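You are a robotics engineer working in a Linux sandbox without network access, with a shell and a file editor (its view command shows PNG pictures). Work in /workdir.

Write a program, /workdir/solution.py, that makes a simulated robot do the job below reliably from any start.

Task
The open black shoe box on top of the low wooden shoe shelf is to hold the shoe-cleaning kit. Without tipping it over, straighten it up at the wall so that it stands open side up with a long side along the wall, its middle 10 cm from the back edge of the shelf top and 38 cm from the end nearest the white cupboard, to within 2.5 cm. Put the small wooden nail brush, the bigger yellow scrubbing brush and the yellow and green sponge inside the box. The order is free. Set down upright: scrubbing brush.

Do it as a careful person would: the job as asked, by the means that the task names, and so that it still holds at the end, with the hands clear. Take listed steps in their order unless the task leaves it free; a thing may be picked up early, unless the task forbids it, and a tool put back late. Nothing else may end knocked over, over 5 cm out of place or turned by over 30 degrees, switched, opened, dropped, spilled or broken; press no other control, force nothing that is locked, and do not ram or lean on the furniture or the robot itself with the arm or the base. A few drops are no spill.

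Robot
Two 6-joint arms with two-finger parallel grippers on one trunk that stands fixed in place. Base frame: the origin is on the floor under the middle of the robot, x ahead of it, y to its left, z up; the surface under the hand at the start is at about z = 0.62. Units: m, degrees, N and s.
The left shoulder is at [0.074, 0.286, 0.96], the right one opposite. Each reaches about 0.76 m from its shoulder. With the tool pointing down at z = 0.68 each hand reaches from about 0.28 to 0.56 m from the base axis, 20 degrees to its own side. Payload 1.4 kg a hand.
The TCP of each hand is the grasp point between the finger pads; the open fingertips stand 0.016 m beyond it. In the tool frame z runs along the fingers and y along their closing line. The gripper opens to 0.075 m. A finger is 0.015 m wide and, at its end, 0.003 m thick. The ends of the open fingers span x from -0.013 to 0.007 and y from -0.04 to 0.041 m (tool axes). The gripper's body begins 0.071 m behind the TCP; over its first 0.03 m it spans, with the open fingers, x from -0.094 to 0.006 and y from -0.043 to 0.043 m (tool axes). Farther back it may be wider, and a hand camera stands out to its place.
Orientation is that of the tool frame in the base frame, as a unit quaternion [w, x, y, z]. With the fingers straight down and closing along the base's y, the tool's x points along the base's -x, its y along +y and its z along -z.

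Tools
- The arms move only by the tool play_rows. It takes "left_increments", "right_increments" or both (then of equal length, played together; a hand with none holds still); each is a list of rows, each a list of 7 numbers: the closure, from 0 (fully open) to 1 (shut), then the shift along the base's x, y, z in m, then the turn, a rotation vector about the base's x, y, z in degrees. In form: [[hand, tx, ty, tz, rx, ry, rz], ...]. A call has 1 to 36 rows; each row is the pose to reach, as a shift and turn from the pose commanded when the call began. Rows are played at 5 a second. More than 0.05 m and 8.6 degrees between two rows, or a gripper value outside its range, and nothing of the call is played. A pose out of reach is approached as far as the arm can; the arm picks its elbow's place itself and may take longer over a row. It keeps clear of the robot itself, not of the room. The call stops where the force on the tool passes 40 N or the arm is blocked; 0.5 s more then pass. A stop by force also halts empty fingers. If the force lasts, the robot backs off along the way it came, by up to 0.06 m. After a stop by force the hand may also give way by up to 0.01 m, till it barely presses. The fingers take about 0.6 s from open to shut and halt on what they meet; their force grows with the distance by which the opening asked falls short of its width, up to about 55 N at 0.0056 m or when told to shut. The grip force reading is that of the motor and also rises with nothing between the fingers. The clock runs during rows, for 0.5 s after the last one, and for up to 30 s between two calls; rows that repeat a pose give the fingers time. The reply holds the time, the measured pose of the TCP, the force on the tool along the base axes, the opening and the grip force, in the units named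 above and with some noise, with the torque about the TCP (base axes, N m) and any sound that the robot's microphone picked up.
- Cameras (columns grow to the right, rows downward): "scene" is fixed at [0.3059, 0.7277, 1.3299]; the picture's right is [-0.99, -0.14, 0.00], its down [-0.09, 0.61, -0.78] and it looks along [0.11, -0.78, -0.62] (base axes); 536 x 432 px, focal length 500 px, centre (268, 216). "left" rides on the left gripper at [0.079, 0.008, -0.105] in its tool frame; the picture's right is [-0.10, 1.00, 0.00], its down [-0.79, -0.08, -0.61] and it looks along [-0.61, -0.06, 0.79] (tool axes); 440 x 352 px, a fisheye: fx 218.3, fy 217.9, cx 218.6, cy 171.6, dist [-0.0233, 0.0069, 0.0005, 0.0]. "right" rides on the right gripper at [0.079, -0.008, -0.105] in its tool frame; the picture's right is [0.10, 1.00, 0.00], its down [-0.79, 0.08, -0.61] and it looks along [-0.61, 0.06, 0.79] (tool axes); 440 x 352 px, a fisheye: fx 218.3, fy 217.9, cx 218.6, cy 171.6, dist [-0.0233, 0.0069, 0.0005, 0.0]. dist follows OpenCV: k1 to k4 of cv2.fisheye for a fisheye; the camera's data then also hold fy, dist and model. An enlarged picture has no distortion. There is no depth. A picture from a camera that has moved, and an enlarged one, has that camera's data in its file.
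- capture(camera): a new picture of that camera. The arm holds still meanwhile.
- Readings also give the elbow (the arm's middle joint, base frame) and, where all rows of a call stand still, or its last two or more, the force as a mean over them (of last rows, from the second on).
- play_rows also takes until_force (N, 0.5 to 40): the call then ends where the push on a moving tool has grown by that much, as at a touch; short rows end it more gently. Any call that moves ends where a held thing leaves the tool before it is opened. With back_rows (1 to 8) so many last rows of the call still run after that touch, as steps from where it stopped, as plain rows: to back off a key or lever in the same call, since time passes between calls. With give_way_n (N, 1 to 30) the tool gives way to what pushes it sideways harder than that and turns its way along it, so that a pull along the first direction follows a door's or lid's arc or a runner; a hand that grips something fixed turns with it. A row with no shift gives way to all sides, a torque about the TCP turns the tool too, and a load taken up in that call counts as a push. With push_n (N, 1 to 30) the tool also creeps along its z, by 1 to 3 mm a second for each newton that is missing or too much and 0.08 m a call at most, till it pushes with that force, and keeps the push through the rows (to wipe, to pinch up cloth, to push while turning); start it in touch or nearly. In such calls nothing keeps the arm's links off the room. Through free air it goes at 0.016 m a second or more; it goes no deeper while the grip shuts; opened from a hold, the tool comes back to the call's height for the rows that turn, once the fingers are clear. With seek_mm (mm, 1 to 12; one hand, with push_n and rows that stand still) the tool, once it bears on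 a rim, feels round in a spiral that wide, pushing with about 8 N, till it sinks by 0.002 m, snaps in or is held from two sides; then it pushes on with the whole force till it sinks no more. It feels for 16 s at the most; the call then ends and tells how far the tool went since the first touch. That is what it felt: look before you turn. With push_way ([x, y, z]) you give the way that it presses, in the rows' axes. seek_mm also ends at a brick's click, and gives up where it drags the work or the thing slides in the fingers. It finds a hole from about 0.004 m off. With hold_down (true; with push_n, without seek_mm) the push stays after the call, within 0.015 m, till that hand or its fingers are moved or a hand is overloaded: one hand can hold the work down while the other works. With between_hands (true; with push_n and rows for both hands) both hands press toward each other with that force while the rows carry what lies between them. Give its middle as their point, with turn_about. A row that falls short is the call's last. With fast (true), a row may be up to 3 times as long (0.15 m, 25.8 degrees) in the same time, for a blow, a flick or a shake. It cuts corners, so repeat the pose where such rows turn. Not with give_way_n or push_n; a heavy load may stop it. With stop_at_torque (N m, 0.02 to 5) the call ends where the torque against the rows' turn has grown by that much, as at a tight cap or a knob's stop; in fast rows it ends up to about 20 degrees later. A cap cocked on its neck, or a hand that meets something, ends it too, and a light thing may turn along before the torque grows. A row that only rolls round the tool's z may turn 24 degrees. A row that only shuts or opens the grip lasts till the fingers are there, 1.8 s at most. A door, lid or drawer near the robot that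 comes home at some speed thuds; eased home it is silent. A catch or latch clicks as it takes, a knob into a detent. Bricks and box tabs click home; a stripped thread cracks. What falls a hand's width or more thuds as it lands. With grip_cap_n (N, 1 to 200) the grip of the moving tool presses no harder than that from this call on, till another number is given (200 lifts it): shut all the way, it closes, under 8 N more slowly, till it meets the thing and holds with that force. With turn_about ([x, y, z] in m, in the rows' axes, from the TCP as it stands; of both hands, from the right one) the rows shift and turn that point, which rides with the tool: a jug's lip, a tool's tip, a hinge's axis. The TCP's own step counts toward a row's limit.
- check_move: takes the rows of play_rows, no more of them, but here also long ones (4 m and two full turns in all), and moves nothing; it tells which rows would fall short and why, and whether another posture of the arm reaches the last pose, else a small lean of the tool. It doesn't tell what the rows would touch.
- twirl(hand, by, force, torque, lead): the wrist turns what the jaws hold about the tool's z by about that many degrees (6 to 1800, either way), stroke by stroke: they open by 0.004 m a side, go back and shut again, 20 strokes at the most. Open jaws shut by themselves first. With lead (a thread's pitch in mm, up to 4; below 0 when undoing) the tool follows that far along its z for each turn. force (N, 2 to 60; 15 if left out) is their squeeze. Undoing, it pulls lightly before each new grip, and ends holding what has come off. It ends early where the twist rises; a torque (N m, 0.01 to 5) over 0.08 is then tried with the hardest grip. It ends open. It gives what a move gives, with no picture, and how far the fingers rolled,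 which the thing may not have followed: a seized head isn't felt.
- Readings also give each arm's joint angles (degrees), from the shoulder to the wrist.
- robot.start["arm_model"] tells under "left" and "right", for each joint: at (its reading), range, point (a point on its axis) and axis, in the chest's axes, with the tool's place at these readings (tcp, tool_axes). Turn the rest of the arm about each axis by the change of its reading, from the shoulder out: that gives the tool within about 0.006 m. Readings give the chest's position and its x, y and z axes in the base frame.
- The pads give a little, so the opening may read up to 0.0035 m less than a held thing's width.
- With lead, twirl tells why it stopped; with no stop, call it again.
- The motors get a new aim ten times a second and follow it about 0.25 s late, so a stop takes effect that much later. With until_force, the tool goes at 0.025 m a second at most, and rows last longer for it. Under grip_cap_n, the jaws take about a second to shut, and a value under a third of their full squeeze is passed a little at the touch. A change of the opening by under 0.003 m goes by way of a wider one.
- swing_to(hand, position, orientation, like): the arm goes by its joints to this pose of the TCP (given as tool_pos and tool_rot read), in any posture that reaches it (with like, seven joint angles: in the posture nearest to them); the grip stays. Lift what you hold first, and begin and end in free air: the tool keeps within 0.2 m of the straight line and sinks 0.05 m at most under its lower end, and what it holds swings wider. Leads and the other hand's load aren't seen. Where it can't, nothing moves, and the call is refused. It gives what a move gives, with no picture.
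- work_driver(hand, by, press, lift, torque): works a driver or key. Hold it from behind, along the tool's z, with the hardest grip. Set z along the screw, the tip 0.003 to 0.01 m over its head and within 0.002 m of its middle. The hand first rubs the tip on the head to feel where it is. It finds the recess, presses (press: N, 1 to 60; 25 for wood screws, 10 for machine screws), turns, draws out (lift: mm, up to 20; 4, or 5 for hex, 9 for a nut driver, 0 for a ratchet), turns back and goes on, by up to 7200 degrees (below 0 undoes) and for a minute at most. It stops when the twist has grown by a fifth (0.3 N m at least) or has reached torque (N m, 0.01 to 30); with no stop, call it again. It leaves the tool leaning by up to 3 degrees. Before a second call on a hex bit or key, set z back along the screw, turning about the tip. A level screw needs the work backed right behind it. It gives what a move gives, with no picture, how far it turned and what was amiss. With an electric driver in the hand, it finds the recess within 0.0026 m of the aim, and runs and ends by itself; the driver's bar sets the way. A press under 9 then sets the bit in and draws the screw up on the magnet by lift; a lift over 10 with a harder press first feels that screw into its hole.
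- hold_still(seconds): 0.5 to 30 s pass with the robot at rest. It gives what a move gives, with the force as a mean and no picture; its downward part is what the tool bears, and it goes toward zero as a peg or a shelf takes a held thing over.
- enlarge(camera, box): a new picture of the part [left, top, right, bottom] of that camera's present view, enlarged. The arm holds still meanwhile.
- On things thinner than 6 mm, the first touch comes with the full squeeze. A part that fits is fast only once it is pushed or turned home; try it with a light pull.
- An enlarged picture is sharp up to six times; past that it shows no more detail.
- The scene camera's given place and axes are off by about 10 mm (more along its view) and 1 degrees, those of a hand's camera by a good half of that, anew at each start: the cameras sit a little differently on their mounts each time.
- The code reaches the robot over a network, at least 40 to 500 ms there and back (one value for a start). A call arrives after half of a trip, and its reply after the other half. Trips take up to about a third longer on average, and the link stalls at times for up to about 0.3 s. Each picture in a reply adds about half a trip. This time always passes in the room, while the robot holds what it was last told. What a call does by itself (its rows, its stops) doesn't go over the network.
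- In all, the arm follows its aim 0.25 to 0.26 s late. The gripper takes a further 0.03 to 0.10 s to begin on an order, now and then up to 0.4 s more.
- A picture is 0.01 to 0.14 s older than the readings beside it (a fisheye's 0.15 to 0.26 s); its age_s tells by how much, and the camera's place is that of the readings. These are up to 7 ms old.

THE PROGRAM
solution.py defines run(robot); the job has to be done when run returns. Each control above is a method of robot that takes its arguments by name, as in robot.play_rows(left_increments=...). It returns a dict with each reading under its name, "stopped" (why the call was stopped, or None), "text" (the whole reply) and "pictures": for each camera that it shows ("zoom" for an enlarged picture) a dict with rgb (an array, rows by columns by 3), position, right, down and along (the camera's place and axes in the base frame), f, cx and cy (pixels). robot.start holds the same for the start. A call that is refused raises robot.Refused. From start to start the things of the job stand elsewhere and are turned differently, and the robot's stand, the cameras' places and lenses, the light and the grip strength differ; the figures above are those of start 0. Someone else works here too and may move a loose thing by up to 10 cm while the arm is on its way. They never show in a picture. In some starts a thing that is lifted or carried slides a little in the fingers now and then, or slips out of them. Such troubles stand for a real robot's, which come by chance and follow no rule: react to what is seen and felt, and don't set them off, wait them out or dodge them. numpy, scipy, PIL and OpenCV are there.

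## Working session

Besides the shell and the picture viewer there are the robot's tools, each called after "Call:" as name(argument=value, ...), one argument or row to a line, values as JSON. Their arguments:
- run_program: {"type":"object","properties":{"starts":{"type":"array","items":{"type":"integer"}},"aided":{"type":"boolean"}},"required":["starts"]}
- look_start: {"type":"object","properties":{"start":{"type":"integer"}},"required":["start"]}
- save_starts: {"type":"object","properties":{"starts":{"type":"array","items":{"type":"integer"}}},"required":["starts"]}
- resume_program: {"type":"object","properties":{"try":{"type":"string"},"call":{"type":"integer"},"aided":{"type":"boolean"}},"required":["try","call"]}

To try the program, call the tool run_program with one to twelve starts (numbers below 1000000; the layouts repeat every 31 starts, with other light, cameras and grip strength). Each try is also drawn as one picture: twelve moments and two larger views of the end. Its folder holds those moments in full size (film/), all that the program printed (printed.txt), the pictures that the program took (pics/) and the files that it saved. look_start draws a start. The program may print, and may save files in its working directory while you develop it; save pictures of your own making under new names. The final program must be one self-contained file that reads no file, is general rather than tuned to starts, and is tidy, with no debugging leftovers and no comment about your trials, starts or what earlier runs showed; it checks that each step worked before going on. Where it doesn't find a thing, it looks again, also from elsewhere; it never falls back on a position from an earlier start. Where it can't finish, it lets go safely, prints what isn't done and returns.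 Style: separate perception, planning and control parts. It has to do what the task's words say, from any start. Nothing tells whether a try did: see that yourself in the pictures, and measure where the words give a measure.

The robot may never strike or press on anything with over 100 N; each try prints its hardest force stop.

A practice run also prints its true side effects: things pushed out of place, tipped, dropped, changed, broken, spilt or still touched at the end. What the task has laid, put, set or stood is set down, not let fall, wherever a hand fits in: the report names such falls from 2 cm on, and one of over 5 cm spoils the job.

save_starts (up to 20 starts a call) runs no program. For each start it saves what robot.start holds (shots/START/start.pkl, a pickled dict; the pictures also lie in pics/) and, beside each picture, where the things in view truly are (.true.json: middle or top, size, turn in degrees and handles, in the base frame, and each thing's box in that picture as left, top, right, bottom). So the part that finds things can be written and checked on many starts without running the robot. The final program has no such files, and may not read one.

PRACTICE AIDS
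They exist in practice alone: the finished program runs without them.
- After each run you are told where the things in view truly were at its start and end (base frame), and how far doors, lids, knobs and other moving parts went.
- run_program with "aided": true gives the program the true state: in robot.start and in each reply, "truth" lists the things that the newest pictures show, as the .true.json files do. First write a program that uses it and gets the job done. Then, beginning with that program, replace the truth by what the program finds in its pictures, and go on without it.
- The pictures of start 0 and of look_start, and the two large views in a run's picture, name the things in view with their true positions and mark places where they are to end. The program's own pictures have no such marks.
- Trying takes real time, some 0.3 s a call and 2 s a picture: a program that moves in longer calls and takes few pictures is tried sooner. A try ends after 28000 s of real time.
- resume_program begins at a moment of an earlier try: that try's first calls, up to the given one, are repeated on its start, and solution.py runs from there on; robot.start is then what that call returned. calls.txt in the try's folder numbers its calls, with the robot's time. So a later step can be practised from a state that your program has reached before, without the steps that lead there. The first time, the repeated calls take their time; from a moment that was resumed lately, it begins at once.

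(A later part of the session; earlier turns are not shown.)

```bash
cd /workdir/dev; ls; wc -l p*.py; cat build.sh; cat p0_head.py
```

```text
build.sh
collect.py
common.py
dbgdraw.py
ed.py
feat.py
mont.py
old
ov.py
p0_head.py
p1_perception.py
p2_planning.py
p3_control.py
proto.py
rec.py
stats.py
summ.py
t_block.py
t_bounce.py
t_dims.py
t_dims2.py
t_err.py
t_fetch.py
t_fetch2.py
t_fric.py
t_gap.py
t_hook.py
t_lift.py
t_load.py
t_lying.py
t_moved.py
t_moves.py
t_nail.py
t_other.py
t_perc.py
t_plan.py
t_rel.py
t_relook.py
t_replay.py
t_right.py
t_route.py
t_scrub.py
t_sep.py
t_slide.py
t_sweep.py
t_two.py
tail.py
x_base.py
x_drop.py
x_drop2.py
x_dropnail.py
x_placed.py
x_rel.py
x_shift.py
x_sweep.py
z1.py
z2.py
z3.py
z4.py
z5.py
z6.py
z7.py
z8.py
  258 p0_head.py
  617 p1_perception.py
  516 p2_planning.py
  491 p3_control.py
  106 proto.py
 1988 total
#!/bin/bash
cd /workdir/dev
if [ "$1" = final ]; then cat p0_head.py p1_perception.py p2_planning.py p3_control.py > ../solution.py
else (cat p0_head.py p1_perception.py p2_planning.py p3_control.py; echo; cat dbgdraw.py $@ tail.py) > ../solution.py; fi
python -c "import ast;ast.parse(open('/workdir/solution.py').read())"; wc -l ../solution.py
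"""Pack the shoe-cleaning kit into the shoe box and square the box up at the wall.

Perception  fits the edges of shelf and box in the hand cameras' pictures, which also tells
            where each hand truly is, and finds the things by their coloured outlines.
Planning    samples grips, places and box slides, and keeps those in reach with most room.
Control     plays the moves, corrects them by the readings and checks every step.

Lengths are in metres and angles in degrees; poses are 4 x 4 matrices in the base frame.
"""
from collections import Counter
from dataclasses import dataclass, field, replace

import cv2
import numpy as np
from scipy.linalg import block_diag
from scipy.ndimage import map_coordinates
from scipy.optimize import minimize
from scipy.spatial.transform import Rotation

# ======================================================================================
# Geometry and the model of the scene
# ======================================================================================

SIDES = {"left": 1, "right": -1}

SHELF_Z = 0.62
SHELF_SIZE = (0.318, 0.748)         # depth, length
SHELF_PLINTH = 0.06
BOX_SIZE = (0.188, 0.308)           # across and along the wall, when it stands straight
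BOX_CARD = 0.004
RIM_Z = SHELF_Z + 0.116
GOAL_FROM_BACK, GOAL_FROM_END = 0.10, 0.38
FULL_OPENING = 0.075
FINGERTIPS = (0, 0, 0.016)          # their middle in the tool frame
FINGER = np.array([(x, y, z) for x, thickness, z in (       # a shut finger's corners in the tool frame
    (0.007, 0.003, 0.016), (-0.013, 0.003, 0.016), (0.007, 0.023, -0.06), (-0.094, 0.018, -0.066))
    for y in (0, thickness)])


def pose(position=(0, 0, 0), rotation=np.eye(3)):
    """One pose or a stack of them."""
    position, rotation = np.asarray(position, float), np.asarray(rotation, float)
    result = np.zeros(np.broadcast_shapes(position.shape[:-1], rotation.shape[:-2]) + (4, 4))
    result[..., :3, :3], result[..., :3, 3], result[..., 3, 3] = rotation, position, 1
    return result


def turn(axis, degrees):
    """Rotation matrices about the axis 'x', 'y' or 'z'."""
    vectors = np.multiply.outer(np.radians(degrees), np.eye(3)["xyz".index(axis)])
    return Rotation.from_rotvec(vectors.reshape(-1, 3)).as_matrix().reshape(vectors.shape + (3,))


def standing(x, y, yaw, z=SHELF_Z):
    """Poses of something that stands level."""
    return pose(np.stack(np.broadcast_arrays(x, y, z), -1), turn("z", yaw))


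def shifted(frame, shift, rotation_vector=(0, 0, 0)):
    """The frame moved along the base's axes and turned about its own origin."""
    rotation = Rotation.from_rotvec(rotation_vector, degrees=True).as_matrix()
    return pose(frame[..., :3, 3] + shift, rotation @ frame[..., :3, :3])


def difference(start, end):
    """Shift and rotation vector, six numbers, that take one pose to another."""
    rotation = Rotation.from_matrix(end[:3, :3] @ start[:3, :3].T)
    return np.r_[end[:3, 3] - start[:3, 3], rotation.as_rotvec(degrees=True)]


def transform(frame, points):
    return np.asarray(points) @ np.swapaxes(frame[..., :3, :3], -1, -2) + frame[..., None, :3, 3]


def yaw_of(frame):
    return np.degrees(np.arctan2(frame[..., 1, 0], frame[..., 0, 0]))


def wrapped(degrees, period=360):
    return (degrees + period / 2) % period - period / 2


def unit(vectors):
    return vectors / np.maximum(np.linalg.norm(vectors, axis=-1, keepdims=True), 1e-12)


def grid(*axes):
    """Every combination of the values, as one flat array for each axis."""
    return [values.ravel() for values in np.meshgrid(*axes, indexing="ij")]


@dataclass
class Block:
    """A cuboid between two corners in its frame."""
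    frame: np.ndarray
    low: tuple
    high: tuple

    @classmethod
    def centred(cls, frame, size, bottom, top):
        return cls(frame, (-size[0] / 2, -size[1] / 2, bottom), (size[0] / 2, size[1] / 2, top))

    def local(self, points):
        return (points - self.frame[:3, 3]) @ self.frame[:3, :3]

    def distance(self, points):
        """Distance of points from the block, below zero inside it."""
        local = self.local(points)
        beyond = np.maximum(self.low - local, local - self.high)
        return np.linalg.norm(np.maximum(beyond, 0), axis=-1) + np.minimum(beyond.max(-1), 0)

    def entry(self, eye, points):
        """Where the sight lines to points enter the block: 1 at the point, inf if they miss."""
        origin = self.local(eye)
        way = self.local(points) - origin + 1e-12
        first, second = (self.low - origin) / way, (self.high - origin) / way
        near, far = np.minimum(first, second).max(-1), np.maximum(first, second).min(-1)
        return np.where((near < far) & (far > 0), near, np.inf)


def shelf_block(shelf):
    return Block.centred(shelf, SHELF_SIZE, SHELF_PLINTH - SHELF_Z, 0)


def box_block(box):
    return Block.centred(box, BOX_SIZE, 0, RIM_Z - SHELF_Z)


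def ring(length, width, radius, z, middle=0.0):
    """Points round a level rectangle with rounded corners."""
    angle = np.radians(np.arange(7.5, 360, 15))
    way = np.c_[np.cos(angle), np.sin(angle)]
    flat = np.sign(way) * (np.array([length, width]) / 2 - radius) + radius * way
    return np.c_[flat + (middle, 0), np.full(len(angle), z)]


@dataclass(eq=False)
class Shape:
    """A thing in one way of resting; its x runs along its length, its z up from its foot."""
    name: str
    colour: object                  # its name, or one for each part of the outline
    outline: list                   # points on each convex part that shows the colour
    parts: list                     # corners of the cuboids that it fills
    grip: tuple = (0, 0, 0)         # where the TCP takes it
    width: float = 0.0              # between the fingers there
    squeeze: float = 0.0            # N
    roll: float = 0.0               # about its length, from upright

    @property
    def height(self):
        return max(high[2] for _, high in self.parts)

    @property
    def reversible(self):
        """Whether it looks the same after half a turn on the spot."""
        return self is not SCRUBBER and self.roll % 180 == 0

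    def rolled(self, roll, pitch=0, sunk=0, **changes):
        """The same thing turned over about its length; the changes are given for it upright.

        Where it lies on rounded edges, the corners of its cuboids are sunk into the floor.
        """
        shape, spin = replace(self, roll=roll, **changes), turn("y", pitch) @ turn("x", roll)
        corners = [np.stack(grid(*zip(low, high)), -1) @ spin.T for low, high in shape.parts]
        low, high = np.vstack(corners).min(0), np.vstack(corners).max(0)
        foot = (0, (low[1] + high[1]) / 2, low[2] + sunk)
        return replace(shape, outline=[points @ spin.T - foot for points in shape.outline],
                       parts=[(part.min(0) - foot, part.max(0) - foot) for part in corners],
                       grip=spin @ shape.grip - foot)


def solid(*rings):
    return np.vstack([ring(*numbers) for numbers in rings])


def tube(width, thickness, *stations):
    """Points on a tube that runs through stations (x, z) in the middle plane."""
    around, up = np.radians(grid(np.arange(0, 360, 30), (-75, -45, -15, 15, 45, 75)))
    ball = np.c_[thickness * np.cos(around) * np.cos(up), width * np.sin(up),
                 thickness * np.sin(around) * np.cos(up)] / 2
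    return np.vstack([ball + (x, 0, z) for x, z in stations])


SPONGE = Shape(
    "sponge", "green",
    [solid((0.093, 0.063, 0.009, 0.026), (0.093, 0.063, 0.009, 0.031))],
    [((-0.047, -0.032, 0), (0.047, 0.032, 0.032))],
    grip=(0, 0, 0.022), width=0.064, squeeze=5)
FOAM = [solid((0.093, 0.063, 0.009, 0.001), (0.093, 0.063, 0.009, 0.024))]
NAIL_BRUSH = Shape(
    "nail brush", "beech",
    [solid((0.095, 0.035, 0.012, 0.018), (0.095, 0.035, 0.012, 0.029), (0.087, 0.028, 0.009, 0.034))],
    [((-0.0475, -0.018, 0), (0.0475, 0.018, 0.034))],
    grip=(0, 0, 0.024), width=0.036, squeeze=40)
TWO_TONES = ("grey", "beech")
BRISTLES_AND_STOCK = [solid((0.08, 0.024, 0.003, 0.001), (0.08, 0.024, 0.003, 0.014))] + NAIL_BRUSH.outline
STOCK_UNDERSIDE, STOCK_TOP = (
    solid((0.04, 0.0485, 0.012, z, -0.063), (0.063, 0.063, 0.0315, z, 0.038), (0.029, 0.029, 0.0145, z, 0.066))
    for z in (0.0255, 0.032))
HANDLE = [tube(0.0265, 0.023, *stations) for stations in (
    [(-0.065, 0.036), (-0.066, 0.06), (-0.055, 0.072)], [(-0.055, 0.072), (0.034, 0.072)],
    [(0.034, 0.072), (0.046, 0.061), (0.05, 0.037)])]
SCRUBBER = Shape(
    "scrubbing brush", "yellow",
    [np.vstack([STOCK_TOP, STOCK_UNDERSIDE])] + HANDLE,
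    [((-0.081, -0.026, 0), (0, 0.026, 0.034)), ((0, -0.031, 0), (0.058, 0.031, 0.034)),
     ((0.058, -0.012, 0), (0.081, 0.012, 0.034)), ((-0.075, -0.013, 0.034), (0.056, 0.013, 0.084))],
    grip=(-0.004, 0, 0.072), width=0.026, squeeze=50)
TIN = Shape(
    "polish tin", "green",
    [solid((0.075, 0.075, 0.0375, 0.015), (0.075, 0.075, 0.0375, 0.022))],
    [((-0.036, -0.02, 0), (0.036, 0.02, 0.023)), ((-0.02, -0.036, 0), (0.02, 0.036, 0.023))])
SIDE_GRIP = np.array([0, 0.016, 0.017])
LYING_SCRUBBERS = [         # the bristles hide all of the underside but its upper edge
    SCRUBBER.rolled(106 * side, pitch=-5, sunk=0.006, grip=SIDE_GRIP * (1, side, 1), width=0.034,
                    outline=[np.vstack([STOCK_TOP, STOCK_UNDERSIDE[STOCK_UNDERSIDE[:, 1] * side > 0]])] + HANDLE)
    for side in (1, -1)]

SHAPES = [
    SCRUBBER, SPONGE, TIN, NAIL_BRUSH, *LYING_SCRUBBERS,
    NAIL_BRUSH.rolled(90, grip=(0, 0.004, 0.017), width=0.034, colour=TWO_TONES, outline=BRISTLES_AND_STOCK),
    NAIL_BRUSH.rolled(180, grip=(0, 0, 0.014), colour=TWO_TONES, outline=BRISTLES_AND_STOCK),
    SPONGE.rolled(90, grip=(0, 0.02, 0.016), width=0.032, colour="yellow", outline=FOAM),
    SPONGE.rolled(180, grip=(0, 0, 0.01), colour="yellow", outline=FOAM)]
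KIT = {shape.name: shape for shape in (SPONGE, NAIL_BRUSH, SCRUBBER)}       # in the order of packing


@dataclass
class Thing:
    shape: Shape
    frame: np.ndarray
    score: float = 1.0              # from 0 to 1, how well a picture bore it out

    @property
    def position(self):
        return self.frame[:3, 3]

    def blocks(self):
        return [Block(self.frame, low, high) for low, high in self.shape.parts]


@dataclass
class Scene:
    shelf: np.ndarray               # the middle of its top
    box: np.ndarray = None          # the middle of its foot
    things: dict = field(default_factory=dict)
    false_alarms: list = field(default_factory=list)        # where a near look did not bear a far one out

    def goal(self):
        """The box's place: the wall lies ahead of the robot, the cupboard to its left."""
        return self.shelf @ pose((SHELF_SIZE[0] / 2 - GOAL_FROM_BACK,
                                  SHELF_SIZE[1] / 2 - GOAL_FROM_END, 0))

    def in_box(self, points):
        local = box_block(self.box).local(points)
        return (np.abs(local[..., :2]) < np.array(BOX_SIZE) / 2).all(-1)
```

```bash
cd /workdir/dev; cat p1_perception.py | head -520
```

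```text
# ======================================================================================
# Perception
# ======================================================================================

class NotSeen(Exception):
    """The pictures do not show what was looked for."""


def sample(layer, pixels):
    return map_coordinates(np.asarray(layer, np.float32), [pixels[..., 1], pixels[..., 0]], order=1)


def ramp(values, zero, one):
    return np.clip((values - zero) / (one - zero), 0, 1)


def grown(mask, pixels):
    disc = cv2.getStructuringElement(cv2.MORPH_ELLIPSE, (2 * pixels + 1,) * 2)
    return cv2.dilate(mask.astype(np.uint8), disc) > 0


def filled(size, parts):
    """Mask of the hulls round several sets of pixels."""
    mask = np.zeros(size, np.uint8)
    for pixels in filter(len, parts):
        cv2.fillConvexPoly(mask, cv2.convexHull(pixels.round().astype(np.int32)), 1)
    return mask > 0


class HandCamera:
    """A hand's fisheye, calibrated on a picture of its open fingers before the bare wall."""

    TIP_CORNERS = np.array([[0.0065, -0.039, 0.0155], [0.0065, 0.039, 0.0155]])

    def __init__(self, picture, tool):
        self.focal = np.array([picture["f"], picture["fy"]])
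        self.centre = np.array([picture["cx"], picture["cy"]])
        self.distortion = np.r_[np.asarray(picture["dist"])[::-1], 1]
        axes = np.column_stack([picture["right"], picture["down"], picture["along"]])
        given = pose(picture["position"], Rotation.from_matrix(axes).as_matrix())
        self.mount = np.linalg.inv(tool) @ given

        rgb = cv2.GaussianBlur(picture["rgb"].astype(np.float32), (0, 0), 0.7)
        column, row = self.project(self.mount, self.TIP_CORNERS).mean(0).astype(int)
        self.white = np.median(rgb[row - 20:row + 60, column - 25:column + 25], axis=(0, 1))
        light = (rgb / self.white).mean(2)
        self._fit_mount(light)
        self.clear = self._clear_pixels(light)

    def project(self, frame, points):
        local = (points - frame[:3, 3]) @ frame[:3, :3]
        angle = np.arctan2(np.hypot(local[..., 0], local[..., 1]), local[..., 2])
        radius = angle * np.polyval(self.distortion, angle ** 2)
        return self.centre + self.focal * unit(local[..., :2]) * radius[..., None]

    @staticmethod
    def _find_tip(light, expected, zoom=4):
        """The pixel where the dark finger near the expected pixel ends."""
        corner = expected.astype(int) - (35, 35)
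        patch = light[corner[1]:corner[1] + 75, corner[0]:corner[0] + 70]
        patch = cv2.resize(patch, None, fx=zoom, fy=zoom, interpolation=cv2.INTER_CUBIC)
        wall = cv2.morphologyEx(patch, cv2.MORPH_CLOSE, np.ones((1, 60 * zoom + 1), np.uint8))
        count, labels, stats, _ = cv2.connectedComponentsWithStats(
            (patch < 0.68 * wall).astype(np.uint8))
        if count < 2:
            raise NotSeen("the fingertips")
        rows, columns = np.nonzero(labels == 1 + stats[1:, cv2.CC_STAT_AREA].argmax())
        if rows.min() == 0:
            raise NotSeen("the fingertips")
        tip = np.array([columns[rows < rows.min() + 2 * zoom].mean(), rows.min()])
        return corner + (tip + 0.5) / zoom - 0.5

    def _fit_mount(self, light):
        """Move the camera on its mount until the fingertips show where they are seen."""
        given = self.mount
        seen = [self._find_tip(light, pixel) for pixel in self.project(given, self.TIP_CORNERS)]

        def misfit(change):
            mount = shifted(given, change[:3], change[3:])
            return (self.project(mount, self.TIP_CORNERS) - seen).ravel()

        change = np.zeros(6)
        for _ in range(4):
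            change = improve(misfit, change, np.zeros(6), [0.005] * 3 + [0.5] * 3, noise=0.5)
        self.mount = shifted(given, change[:3], change[3:])

    def _clear_pixels(self, light):
        """Pixels that show the room, and neither the gripper nor the lens's dark rim."""
        rows, columns = np.indices(light.shape)
        top = self.project(self.mount, self.TIP_CORNERS)[:, 1].min() - 3
        in_lens = np.hypot(columns - self.centre[0], rows - self.centre[1]) < self.focal[0]
        gripper = np.maximum.accumulate((light < 0.55) & (rows > top) & in_lens, axis=0)
        return in_lens & ~grown(gripper, 4)

    def covered_by(self, points):
        """Mask of the pixels within the hull of points that are given in the tool frame."""
        ahead = points[(points - self.mount[:3, 3]) @ self.mount[:3, 2] > 0]
        return filled(self.clear.shape, [self.project(self.mount, ahead)])

    def clear_at(self, opening):
        """The pixels that are sure to show the room when the fingers are this far apart."""
        if opening > FULL_OPENING - 0.002:
            return self.clear
        finger = FINGER + (0, opening / 2, 0)
        return self.clear & ~grown(self.covered_by(finger) | self.covered_by(finger * (1, -1, 1)), 5)


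def improve(misfit, values, prior, spread, noise, outlier=np.inf):
    """One robust Gauss-Newton step on pixel misfits, with a Gaussian prior on the values."""
    spread = np.asarray(spread, float)
    now = misfit(values)
    nudges = 0.01 * np.diag(spread)
    slopes = np.column_stack([misfit(values + nudge) - now for nudge in nudges]) / 0.01
    step = np.zeros(len(values))
    for _ in range(8):
        weights = 1 / (1 + ((now + slopes @ step) / outlier) ** 2) / noise ** 2
        step = -np.linalg.solve((slopes.T * weights) @ slopes + np.eye(len(values)),
                                (slopes.T * weights) @ now + (values - prior) / spread)
    return values + step * spread


class View:
    """One picture as colour layers, with the error of the tool's reading when it was taken."""

    def __init__(self, camera, rgb, reading, error, opening=FULL_OPENING):
        self.camera, self.reading, self.error = camera, reading, np.array(error, float)
        self.clear = self.past_fingers = camera.clear_at(opening)
        smooth = cv2.GaussianBlur(rgb.astype(np.float32), (0, 0), 0.8) / camera.white
        red, green, blue = np.moveaxis(smooth, 2, 0)
        orange = red - blue
        self.warmth = orange / (red + blue + 0.15)          # high on wood and bare cardboard
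        self.even_warmth = orange / (cv2.dilate(red + blue, np.ones((7, 7))) + 0.15)
        self.unlined = (red + 0.05) / (cv2.morphologyEx(red, cv2.MORPH_CLOSE, np.ones((11, 11))) + 0.05)
        redness = (red - green) / (red + green + 0.15)
        greenness = ramp(green - red + 0.5 * (green - blue), -0.02, 0.14) * (redness < 0)
        yellowness = ramp(self.warmth - 2 * np.abs(redness), 0.04, 0.22)
        self.coloured = (greenness > 0.6) | (yellowness > 0.55)
        wooden = (self.warmth > 0.1) & ~grown(self.coloured, 1)
        self.layers = {
            "green": ramp(redness, 0.04, -0.18),
            "yellow": yellowness,
            "beech": 2.5 * np.log(np.where(wooden, np.maximum(orange, 0.04), 0.04)),
            "grey": ramp(self.warmth, 0.2, 0.04) * ~self.coloured,
        }
        self.likely = {
            "green": redness < -0.07,
            "yellow": yellowness > 0.5,
            "beech": wooden & (self.warmth + redness > 0.26),
            "grey": (self.warmth < 0.15) & ~self.coloured,
        }

    def tool(self, error=None):
        error = self.error if error is None else error
        return shifted(self.reading, error[:3], error[3:])

    def frame(self, error=None):
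        return self.tool(error) @ self.camera.mount

    def hide(self, points):
        """Ignore the part of the picture that something within these points may cover."""
        covered = self.camera.covered_by(transform(np.linalg.inv(self.tool()), points))
        self.clear = self.clear & ~grown(covered, 8)

    @property
    def eye(self):
        return self.frame()[:3, 3]

    def project(self, points, error=None):
        return self.camera.project(self.frame(error), points)


def find_steps(layer, usable, pixels, inward, reach):
    """Along each inward direction, the nearby place where the layer rises most, and that rise."""
    offsets = np.arange(-reach - 2, reach + 2.1, 0.5)
    line = pixels[:, None] + offsets[:, None] * inward[:, None]
    values, free = sample(layer, line), sample(usable, line) > 0.99
    rise = (values[:, 6:-2] - values[:, 2:-6]) * (free[:, 8:] & free[:, :-8])
    offsets, rows = offsets[4:-4], np.arange(len(pixels))
    best = 1 + (rise * np.exp(-0.5 * (offsets / reach) ** 2))[:, 1:-1].argmax(1)
    before, peak, after = (rise[rows, best + k] for k in (-1, 0, 1))
    fine = 0.25 * (before - after) / np.minimum(before - 2 * peak + after, -1e-6)
    return pixels + (offsets[best] + np.clip(fine, -1, 1))[:, None] * inward, peak


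# ---------------------------------------------------------------- the shelf and the box

def block_edges(block, eye, hollow, count):
    """Points on a block's twelve edges, each point's way to the warm side, and which edges show.

    The shelf shows as one warm silhouette; the hollow box as black outer walls round a
    warm inside. The block's frame may be a stack of poses.
    """
    (x0, y0, z0), (x1, y1, z1) = block.low, block.high
    corners = np.array([[x1, y0], [x1, y1], [x0, y1], [x0, y0]])
    top, foot = (np.c_[corners, np.full(4, z)] for z in (z1, z0))
    starts = np.vstack([top, foot, top])
    ends = np.vstack([np.roll(top, -1, 0), np.roll(foot, -1, 0), foot])
    share = (np.arange(count)[:, None] + 0.5) / count
    points = starts[:, None] + share * (ends - starts)[:, None]

    local = transform(np.linalg.inv(block.frame), [eye])
    x, y = local[..., 0], local[..., 1]
    facing = np.concatenate([x - x1, y - y1, x0 - x, y0 - y], -1)
    beside = np.roll(facing, 1, -1)
    at_outline = (facing > 0) != (beside > 0)
    if hollow:
        shown = [np.abs(facing) > 0.02, facing > 0.02,
                 at_outline & (np.maximum(facing, beside) > 0.05)]
    else:
        shown = [facing <= 0, facing > 0, at_outline]
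    across = unit(np.cross(starts - local, ends - local))
    middles = np.c_[np.zeros((12, 2)), np.repeat([z1, z0, z1], 4)]
    inward = np.sign((across * (middles - local)).sum(-1, keepdims=True))
    warm = across * inward * (np.repeat([1, -1, -1], 4)[:, None] if hollow else 1)
    warm = np.repeat(warm @ np.swapaxes(block.frame[..., :3, :3], -1, -2), count, -2)
    return (transform(block.frame, points.reshape(-1, 3)), warm,
            np.repeat(np.concatenate(shown, -1), count, -1))


def edge_contrast(view, block, hollow):
    """For each of the block's poses, how well its edges part warm from cold in the picture."""
    points, warm, shown = block_edges(block, view.eye, hollow, 8)
    aside = 0.02 * np.linalg.norm(points - view.eye, axis=-1, keepdims=True) * warm
    layer = np.where(view.clear & ~view.coloured, ramp(view.warmth, 0.05, 0.14), np.nan)
    steps = sample(layer, view.project(points + aside)) - sample(layer, view.project(points - aside))
    size = np.subtract(block.high, block.low)
    lengths = np.repeat([size[1], size[0]] * 4 + [size[2] / 3] * 4, 8)
    return (np.nan_to_num(steps) * shown * lengths).sum(-1)


def search_block(views, make_block, hollow, frames):
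    """Of many poses of the shelf or the box, the one that suits the pictures best."""
    scores = [sum(edge_contrast(view, make_block(part), hollow) for view in views)
              for part in np.array_split(frames, 1 + len(frames) // 1000)]
    return frames[np.concatenate(scores).argmax()]


@dataclass
class EdgeMatches:
    """Points on a block's edges that a picture should show, and where it shows them."""
    edge: np.ndarray
    points: np.ndarray              # in the block's frame
    inward: np.ndarray
    pixels: np.ndarray
    found: np.ndarray

    def misfit(self, view, frame, error=None):
        expected = view.project(transform(frame, self.points), error)
        return ((expected - self.pixels) * self.inward).sum(1)


def match_edges(view, scene, hollow, reach, count=40):
    """Look for the box's (hollow) or the shelf's edges within reach pixels of their place.

    Where the box's rim has wood behind it, it shows only from near by, as a thin dark line.
    """
    eye, shelf = view.eye, shelf_block(scene.shelf)
    block = box_block(scene.box) if hollow else shelf
    points, warm, shown = block_edges(block, eye, hollow, count)
    edge = np.repeat(np.arange(12), count)
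    thin = np.zeros(len(edge), bool)
    if hollow:
        open_behind = ((shelf.entry(eye, points - 0.008 * warm) == np.inf)
                       | (block.entry(eye, points - 0.002 * warm) < np.inf))
        wood_beside = shelf.entry(eye, points + 0.008 * warm) < np.inf
        shown &= np.where(edge < 4, open_behind, wood_beside)
        thin = (edge < 4) & ~shown & (np.linalg.norm(points - eye, axis=1) < 0.3) & (reach <= 10)
        shown |= thin
    elif scene.box is not None:
        for side in (-0.006, 0.006):
            shown &= box_block(scene.box).entry(eye, points + side * warm) > 1

    usable = view.clear & ~grown(view.coloured, 3)
    pixels = view.project(points)
    travelled = np.r_[0, np.cumsum(np.linalg.norm(np.diff(pixels, axis=0), axis=1))]
    shown &= np.diff(travelled // 4, prepend=-1) > 0
    shown &= sample(~grown(~usable, 3), pixels) > 0.99
    points, pixels, edge, thin = points[shown], pixels[shown], edge[shown], thin[shown]
    inward = unit(view.project(points + 0.001 * warm[shown]) - pixels)
    steps, rise = find_steps(view.even_warmth if reach < 7 else view.warmth, usable, pixels, inward, reach)
    inside, outside = (sample(view.warmth, steps + side * inward) for side in (3, -3))
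    found = (rise > 0.015) & (inside > 0.08) & (outside < 0.13) & (inside - outside > 0.05)
    lines, depth = find_steps(view.unlined, usable, pixels, inward, reach)
    return EdgeMatches(edge, block.local(points), inward, np.where(thin[:, None], lines - inward, steps),
                       np.where(thin, depth > 0.07, found))


def align(views, scene, reaches, hand_spread, shelf_spread, box_spread):
    """Fit the views' errors and the poses of shelf and box to the edges in the pictures.

    Each spread, a length and an angle, says how far those may be from where they are believed.
    """
    believed = [scene.shelf] if scene.box is None else [scene.shelf, scene.box]
    prior = np.concatenate([np.zeros(6)] + [view.error for view in views])
    spread = np.concatenate([np.repeat(shelf_spread, (2, 1)), np.repeat(box_spread, (2, 1))]
                            + [np.repeat(hand_spread, 3) * (1, 1, 0.4, 1, 1, 1)] * len(views))

    def unpack(values):
        frames = [shifted(frame, (x, y, 0), (0, 0, yaw))
                  for frame, (x, y, yaw) in zip(believed, values[:6].reshape(2, 3))]
        return frames, values[6:].reshape(-1, 6)

    def misfit(values):
        frames, errors = unpack(values)
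        return np.concatenate([match.misfit(view, frame, error)[match.found]
                               for view, error, pair in zip(views, errors, matches)
                               for frame, match in zip(frames, pair)])

    values = prior
    for reach in reaches:
        matches = [[match_edges(view, scene, hollow, reach) for hollow in range(len(believed))]
                   for view in views]
        values = improve(misfit, values, prior, spread, noise=reach / 2, outlier=reach / 4)
        frames, errors = unpack(values)
        scene.shelf, scene.box = (frames + [None])[:2]
        for view, error in zip(views, errors):
            view.error = error


def agreeing(view, scene, hollow):
    """For each edge of the box or the shelf, which of its expected points the picture bears out."""
    match = match_edges(view, scene, hollow, 3)
    good = match.found & (np.abs(match.misfit(view, scene.box if hollow else scene.shelf)) < 2)
    return [good[match.edge == edge] for edge in range(12)]


def shares(edges):
    """The share of agreeing points overall, and that on the worst edge."""
    every = np.concatenate(edges)
    return (every.sum() / max(len(every), 20),
            min((good.mean() for good in edges if len(good) >= 6), default=0))


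def edge_agreement(views, scene, hollow):
    return shares([good for view in views for good in agreeing(view, scene, hollow)])


FIXED = (1e-5, 1e-3)
WIDE_SEARCH, NARROW_SEARCH = (24, 16, 10, 6, 4, 3), (8, 5, 3, 3)


def locate_shelf(views):
    """A first scene, from pictures whose poses may be several degrees off."""
    x, y, yaw = grid(np.arange(0.3, 0.68, 0.012), np.arange(-0.3, 0.3, 0.012), (-6, -3, 0, 3, 6))
    found = []
    for view in views:
        alone = Scene(search_block([view], shelf_block, False, standing(x, y, yaw)))
        align([view], alone, WIDE_SEARCH, (0.004, 3), (0.05, 3), FIXED)
        found.append(alone.shelf)
    eyes = np.array([shelf_block(shelf).local(view.eye) for view, shelf in zip(views, found)])
    middle = np.mean([view.eye for view in views] - eyes, axis=0)
    scene = Scene(standing(middle[0], middle[1], 0))
    for view, shelf in zip(views, found):
        view.error = difference(view.reading, scene.shelf @ np.linalg.inv(shelf) @ view.tool())
    search_box(views, scene)
    for view in views:
        view.error[:3] = 0
    align(views, scene, WIDE_SEARCH, (0.004, 3), (0.05, 0.5), (0.05, 5))
    if min(edge_agreement([view], scene, False)[0] for view in views) < 0.5:
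        raise NotSeen("the shelf")
    return scene


def search_box(views, scene):
    """Search the whole shelf top for the box; once seen, it is taken to keep its rough heading."""
    yaws = np.arange(-90, 90, 7.5) if scene.box is None else yaw_of(scene.box) + np.arange(-45, 46, 7.5)
    x, y, yaw = grid(np.arange(-0.15, 0.085, 0.013), np.arange(-0.26, 0.26, 0.013), wrapped(yaws, 180))
    scene.box = search_block(views, box_block, True, scene.shelf @ standing(x, y, yaw, 0))
    align(views, scene, (12,) + NARROW_SEARCH, FIXED, FIXED, (0.03, 6))


def locate_hand(view, scene, doubt):
    """Correct a view's error by the edges of shelf and box.

    The doubt, from 0 to 1, says how much the error may have changed; with much of it, a poor
    fit is tried again from other first guesses.
    """
    believed, fits = view.error, []
    reaches = WIDE_SEARCH if doubt > 0.4 else NARROW_SEARCH
    for x, y in ((0, 0), (3, 0), (-3, 0), (0, 3), (0, -3)):
        view.error = believed + (0, 0, 0, x, y, 0)
        align([view], replace(scene), reaches, (0.002 + 0.007 * doubt, 0.6 + 1.4 * doubt), FIXED, (0.001, 0.3))
        edges = agreeing(view, scene, False) + agreeing(view, scene, True)
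        fits.append((sum(np.sqrt(good.sum()) for good in edges) - abs(x + y) / 3, view.error))
        if doubt <= 0.4 or shares(edges)[1] > 0.4:
            break
    view.error = max(fits, key=lambda fit: fit[0])[1]


def locate_box(views, scene):
    """The box's pose: near the believed one, unless another suits the pictures better."""
    seen = replace(scene)
    align(views, seen, NARROW_SEARCH, (0.002, 1.0), FIXED, (0.01, 3))
    overall, worst = edge_agreement(views, seen, True)
    if overall < 0.8 or worst < 0.3:
        elsewhere = replace(scene)
        search_box(views, elsewhere)
        here, there = (sum(edge_contrast(view, box_block(option.box), True) for view in views)
                       for option in (seen, elsewhere))
        if there > 1.05 * here and edge_agreement(views, elsewhere, True)[0] > overall - 0.1:
            seen = elsewhere
    if edge_agreement(views, seen, True)[0] < 0.55:
        raise NotSeen("the box")
    return seen.box


# ---------------------------------------------------------------- the things

LEAST_SCORE = 0.62
PLACE_SPREAD = (0.01, 0.01, 10)     # how far a first guess may be off in x, y and yaw


def box_masks(view, scene):
    """The pixels that show the outside of the box, and those that show its inside."""
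    points, _, shown = block_edges(box_block(scene.box), view.eye, True, 20)
    pixels = np.clip(view.project(points), -1000, 1000).reshape(12, 20, 2).round().astype(np.int32)
    walls, opening = np.zeros((2,) + view.clear.shape, np.uint8)
    for wall in np.flatnonzero(shown.reshape(12, 20)[4:8, 0]):
        cv2.fillPoly(walls, [np.vstack([pixels[wall], pixels[4 + wall, ::-1]])], 1)
    cv2.fillPoly(opening, [np.vstack(pixels[:4])], 1)
    return grown(walls, 1), grown(opening, 1)


def ground_mask(view, scene):
    """The pixels that have the shelf's top or the box's inside behind them, and no coloured thing."""
    edges = block_edges(shelf_block(scene.shelf), view.eye, False, 20)[0][:80]
    top = filled(view.clear.shape, [np.clip(view.project(edges), -1000, 1000)])
    walls, opening = box_masks(view, scene)
    rim = opening & grown(~opening, 3)
    return view.clear & ~grown(~(top | opening) | rim, 5) & ~grown(walls | view.coloured, 2)


def hull_samples(flat, count):
    """Even samples round the hull of 2D points: weights of those points, and inward normals."""
    order = cv2.convexHull(flat.astype(np.float32), returnPoints=False).ravel()
    following = np.roll(order, -1)
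    sides = flat[following] - flat[order]
    lengths = np.linalg.norm(sides, axis=1)
    along = (np.arange(count) + 0.5) / count * lengths.sum()
    side = np.searchsorted(np.cumsum(lengths), along)
    rest = (np.cumsum(lengths)[side] - along) / lengths[side]
    weights = np.zeros((count, len(flat)))
    weights[np.arange(count), order[side]] = rest
    weights[np.arange(count), following[side]] = 1 - rest
    normals = unit(sides[side] @ [[0, 1], [-1, 0]])
    inward = np.sign(((flat.mean(0) - weights @ flat) * normals).sum(1, keepdims=True))
    return weights, normals * inward


def silhouette(parts, count):
    """As hull_samples, round several overlapping hulls; the weights cover all their points."""
    sizes = np.array([np.linalg.norm(np.ptp(flat, axis=0)) for flat in parts])
    counts = np.maximum(count * sizes // sizes.max(), 12).astype(int)
    weights, inward = zip(*map(hull_samples, parts, counts))
    owner = np.repeat(np.arange(len(parts)), counts)
    weights, inward = block_diag(*weights), np.vstack(inward)
    rim = weights @ np.vstack(parts)
    outer = np.ones(len(rim), bool)
    for part in range(len(parts)):
        own = owner == part
        outer &= own | (((rim[:, None] - rim[own]) * inward[own]).sum(2) < 0).any(1)
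    return weights[outer], inward[outer]


def rough_places(view, scene, shape, visible, count=3, cell=0.003, pad=36):
    """The likeliest places of a shape, by the contrast round its outline in a view from above."""
    xs = scene.shelf[0, 3] + np.arange(-0.19 - pad * cell, 0.19 + pad * cell, cell)
    ys = scene.shelf[1, 3] + np.arange(-0.40 - pad * cell, 0.40 + pad * cell, cell)
    level = SHELF_Z + shape.outline[0][:, 2].mean()
    pixels = view.project(np.stack(grid(xs, ys, level), -1).reshape(len(xs), len(ys), 3))
    seen = sample(visible, pixels) > 0.99
    layer, likely = (np.where(seen, sample(image[shape.colour], pixels), np.float32("nan"))
                     for image in (view.layers, view.likely))

    def at(image, offset):
        i, j = pad + np.round(offset / cell).astype(int)
        return image[i:i + len(xs) - 2 * pad, j:j + len(ys) - 2 * pad]

    weights, inward = silhouette([part[:, :2] / cell for part in shape.outline], 28)
    rim = weights @ np.vstack(shape.outline)[:, :2]
    yaws = np.arange(0, 180, 10)
    scores = []
    for spin in turn("z", yaws)[:, :2, :2]:
        score = 0
        for point, way in zip(rim @ spin.T, inward @ spin.T):
            step = at(layer, point + 0.005 * way) - at(layer, point - 0.006 * way)
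            vote = np.clip(step, -0.6, 0.6) + 0.4 * at(likely, point + 0.009 * way)
            score += np.where(np.isnan(vote), np.float32(0.3), vote)
        scores.append(score / len(rim))
    best, best_yaw = np.max(scores, 0), yaws[np.argmax(scores, 0)]
    places = []
    while len(places) < count and best.max() > 0.42:
        i, j = np.unravel_index(best.argmax(), best.shape)
        places.append((xs[i + pad], ys[j + pad], best_yaw[i, j]))
        cv2.circle(best, (int(j), int(i)), int(0.02 / cell), 0, -1)
    return places


def overlap(body, patch, visible):
    """From 0 to 1, how well a mask covers the coloured patch at its place; hidden parts count against it."""
    around = visible & grown(body, 12)
    return np.sum(around & body & patch) / (1 + np.sum(around & (body | patch)) + 0.2 * np.sum(body & ~visible))


def fit_outline(view, shape, visible, frame_of):
    """Fit a shape's outline to the picture; its pose is a function of a change in x, y and yaw."""
    camera = view.frame()

    def outline(change):
        frame = frame_of(change)
        return [view.camera.project(camera, transform(frame, part)) for part in shape.outline]

    def misfit(change):
        return ((weights @ np.vstack(outline(change)) - pixels) * inward).sum(1)[found]

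    change = np.zeros(3)
    for reach in (12, 9, 6, 4, 3, 3):
        weights, inward = silhouette(outline(change), 50)
        rim = weights @ np.vstack(outline(change))
        pixels, rise = find_steps(view.layers[shape.colour], visible, rim, inward, reach)
```

```bash
cd /workdir/dev; sed -n 520,620p p1_perception.py
```

```text
        pixels, rise = find_steps(view.layers[shape.colour], visible, rim, inward, reach)
        found = rise > 0.12
        change = improve(misfit, change, change, PLACE_SPREAD, noise=2, outlier=reach / 3)
    shown = np.all([sample(visible, rim + side * inward) > 0.99 for side in (-2, 2)], 0)
    likely = view.likely[shape.colour]
    agreed = np.sum(np.abs(misfit(change))[shown[found]] < 2) / (0.7 * shown.sum() + 0.3 * len(rim))
    by_edges = agreed * ramp(sample(likely, rim + 3 * inward)[shown].sum() / (1 + shown.sum()), 0.2, 0.7)
    area = overlap(filled(visible.shape, outline(change)), likely, visible)
    score = {"yellow": ramp(area, 0.5, 0.9), "green": max(ramp(area, 0.7, 0.92), by_edges),
             "beech": by_edges}[shape.colour]
    return Thing(shape, frame_of(change), score * ramp(shown.mean(), 0.2, 0.5))


def fit_two_tones(view, shape, ground, frame_of):
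    """As fit_outline, for a tipped nail brush: its bristles are colder than the ground, its stock warmer."""
    camera = view.frame()
    tuft = 0.002 * view.camera.focal.mean() / np.linalg.norm(view.eye - frame_of(np.zeros(3))[:3, 3])
    warmth = cv2.GaussianBlur(view.warmth, (0, 0), np.clip(tuft - 0.7, 0.1, 4))

    def likeness(change):
        bristles, stock = (transform(frame_of(change), part) for part in shape.outline)
        in_front = (camera[:3, 3] - stock.mean(0)) @ (bristles.mean(0) - stock.mean(0)) > 0
        cold, warm = (filled(ground.shape, [view.camera.project(camera, part)]) for part in (bristles, stock))
        cold, body = cold & (in_front | ~warm), cold | warm
        if (body & ground).sum() < 100:
            return 0
        model = cv2.GaussianBlur(np.float32(body) - 2.5 * np.float32(cold), (0, 0), 1)
        around = ground & grown(body, min(int(np.sqrt(body.sum()) / 5), 15))
        (own, shared), (_, seen) = np.cov(model[around], warmth[around]) + 1e-9
        return shared / np.sqrt(own * seen) * ramp(shared / own, 0, 0.028) * ramp(ground[body].mean(), 0.2, 0.6)

    fit = minimize(lambda change: -likeness(change), np.zeros(3), method="Nelder-Mead",
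                   options={"initial_simplex": np.vstack([np.zeros(3), np.diag(PLACE_SPREAD)]), "maxfev": 45})
    return Thing(shape, frame_of(fit.x), ramp(-fit.fun, 0.25, 0.95))


def fit_thing(view, scene, shape, frame):
    """Fit a thing that rests near a frame, on the shelf or in the box."""
    place, inside = np.r_[frame[:2, 3], yaw_of(frame)], scene.in_box(frame[:3, 3])

    def frame_of(change):
        return standing(*(place + change), SHELF_Z + BOX_CARD * inside)

    walls, opening = box_masks(view, scene)
    outline = transform(frame, np.vstack(shape.outline))
    behind = not inside and (box_block(scene.box).entry(view.eye, outline) < 1).any()
    visible = view.clear & ~walls & ~(opening & behind)
    if shape.colour == TWO_TONES:
        return fit_two_tones(view, shape, visible & ground_mask(view, scene) & (opening | ~inside), frame_of)
    return fit_outline(view, shape, visible, frame_of)


def off_the_ground(view, scene, thing):
    """Whether a thing's colour spills well over the outline that it has when it rests."""
    def covered(things):
        return filled(view.clear.shape, [view.project(transform(each.frame, part))
                                         for each in things for part in each.shape.outline])

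    body = covered([thing])
    others = covered(other for name, other in scene.things.items() if name != thing.shape.name)
    patch = view.likely[thing.shape.colour] & view.clear & grown(body, 40) & ~grown(others, 12)
    return patch.sum() > 0.6 * body.sum() and np.sum(patch & ~grown(body, 8)) > 0.028 * body.sum()


def first_guesses(view, scene, shape):
    """Frames near which a thing of this shape may lie."""
    visible, looks = view.clear & ~box_masks(view, scene)[0], [shape]
    if shape.colour == TWO_TONES:
        visible = ground_mask(view, scene)
        looks = [replace(shape, colour=colour, outline=[part]) for colour, part in zip(TWO_TONES, shape.outline)]
    for look in looks:
        for place in rough_places(view, scene, look, visible):
            yield standing(*place)
            if not shape.reversible:
                yield standing(*place) @ standing(0, 2 * np.vstack(look.outline)[:, 1].mean(), 180, 0)


def find_things(view, scene, shapes):
    """Things of these shapes, and others of their colours, as far as the picture shows them."""
    def credit(fit):
        known = scene.things.get(fit.shape.name)
        return fit.score + 0.2 * (known is not None and np.linalg.norm(fit.position - known.position) < 0.02)

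    colours = {shape.colour for shape in shapes}
    fits = [fit_thing(view, scene, shape, frame)
            for shape in SHAPES if shape in shapes or (not shape.roll and shape.colour in colours)
            for frame in first_guesses(view, scene, shape)]
    for thing in fits:
        thing.score **= 1 + sum(np.linalg.norm(thing.position - spot) < 0.03 for spot in scene.false_alarms)
    things = {}
    for thing in sorted(fits, key=credit, reverse=True):
        apart = all(block.distance(thing.position) > 0.008
                    for other in things.values() for block in other.blocks())
        if thing.score >= LEAST_SCORE and apart:
            things.setdefault(thing.shape.name, thing)
    return things
```

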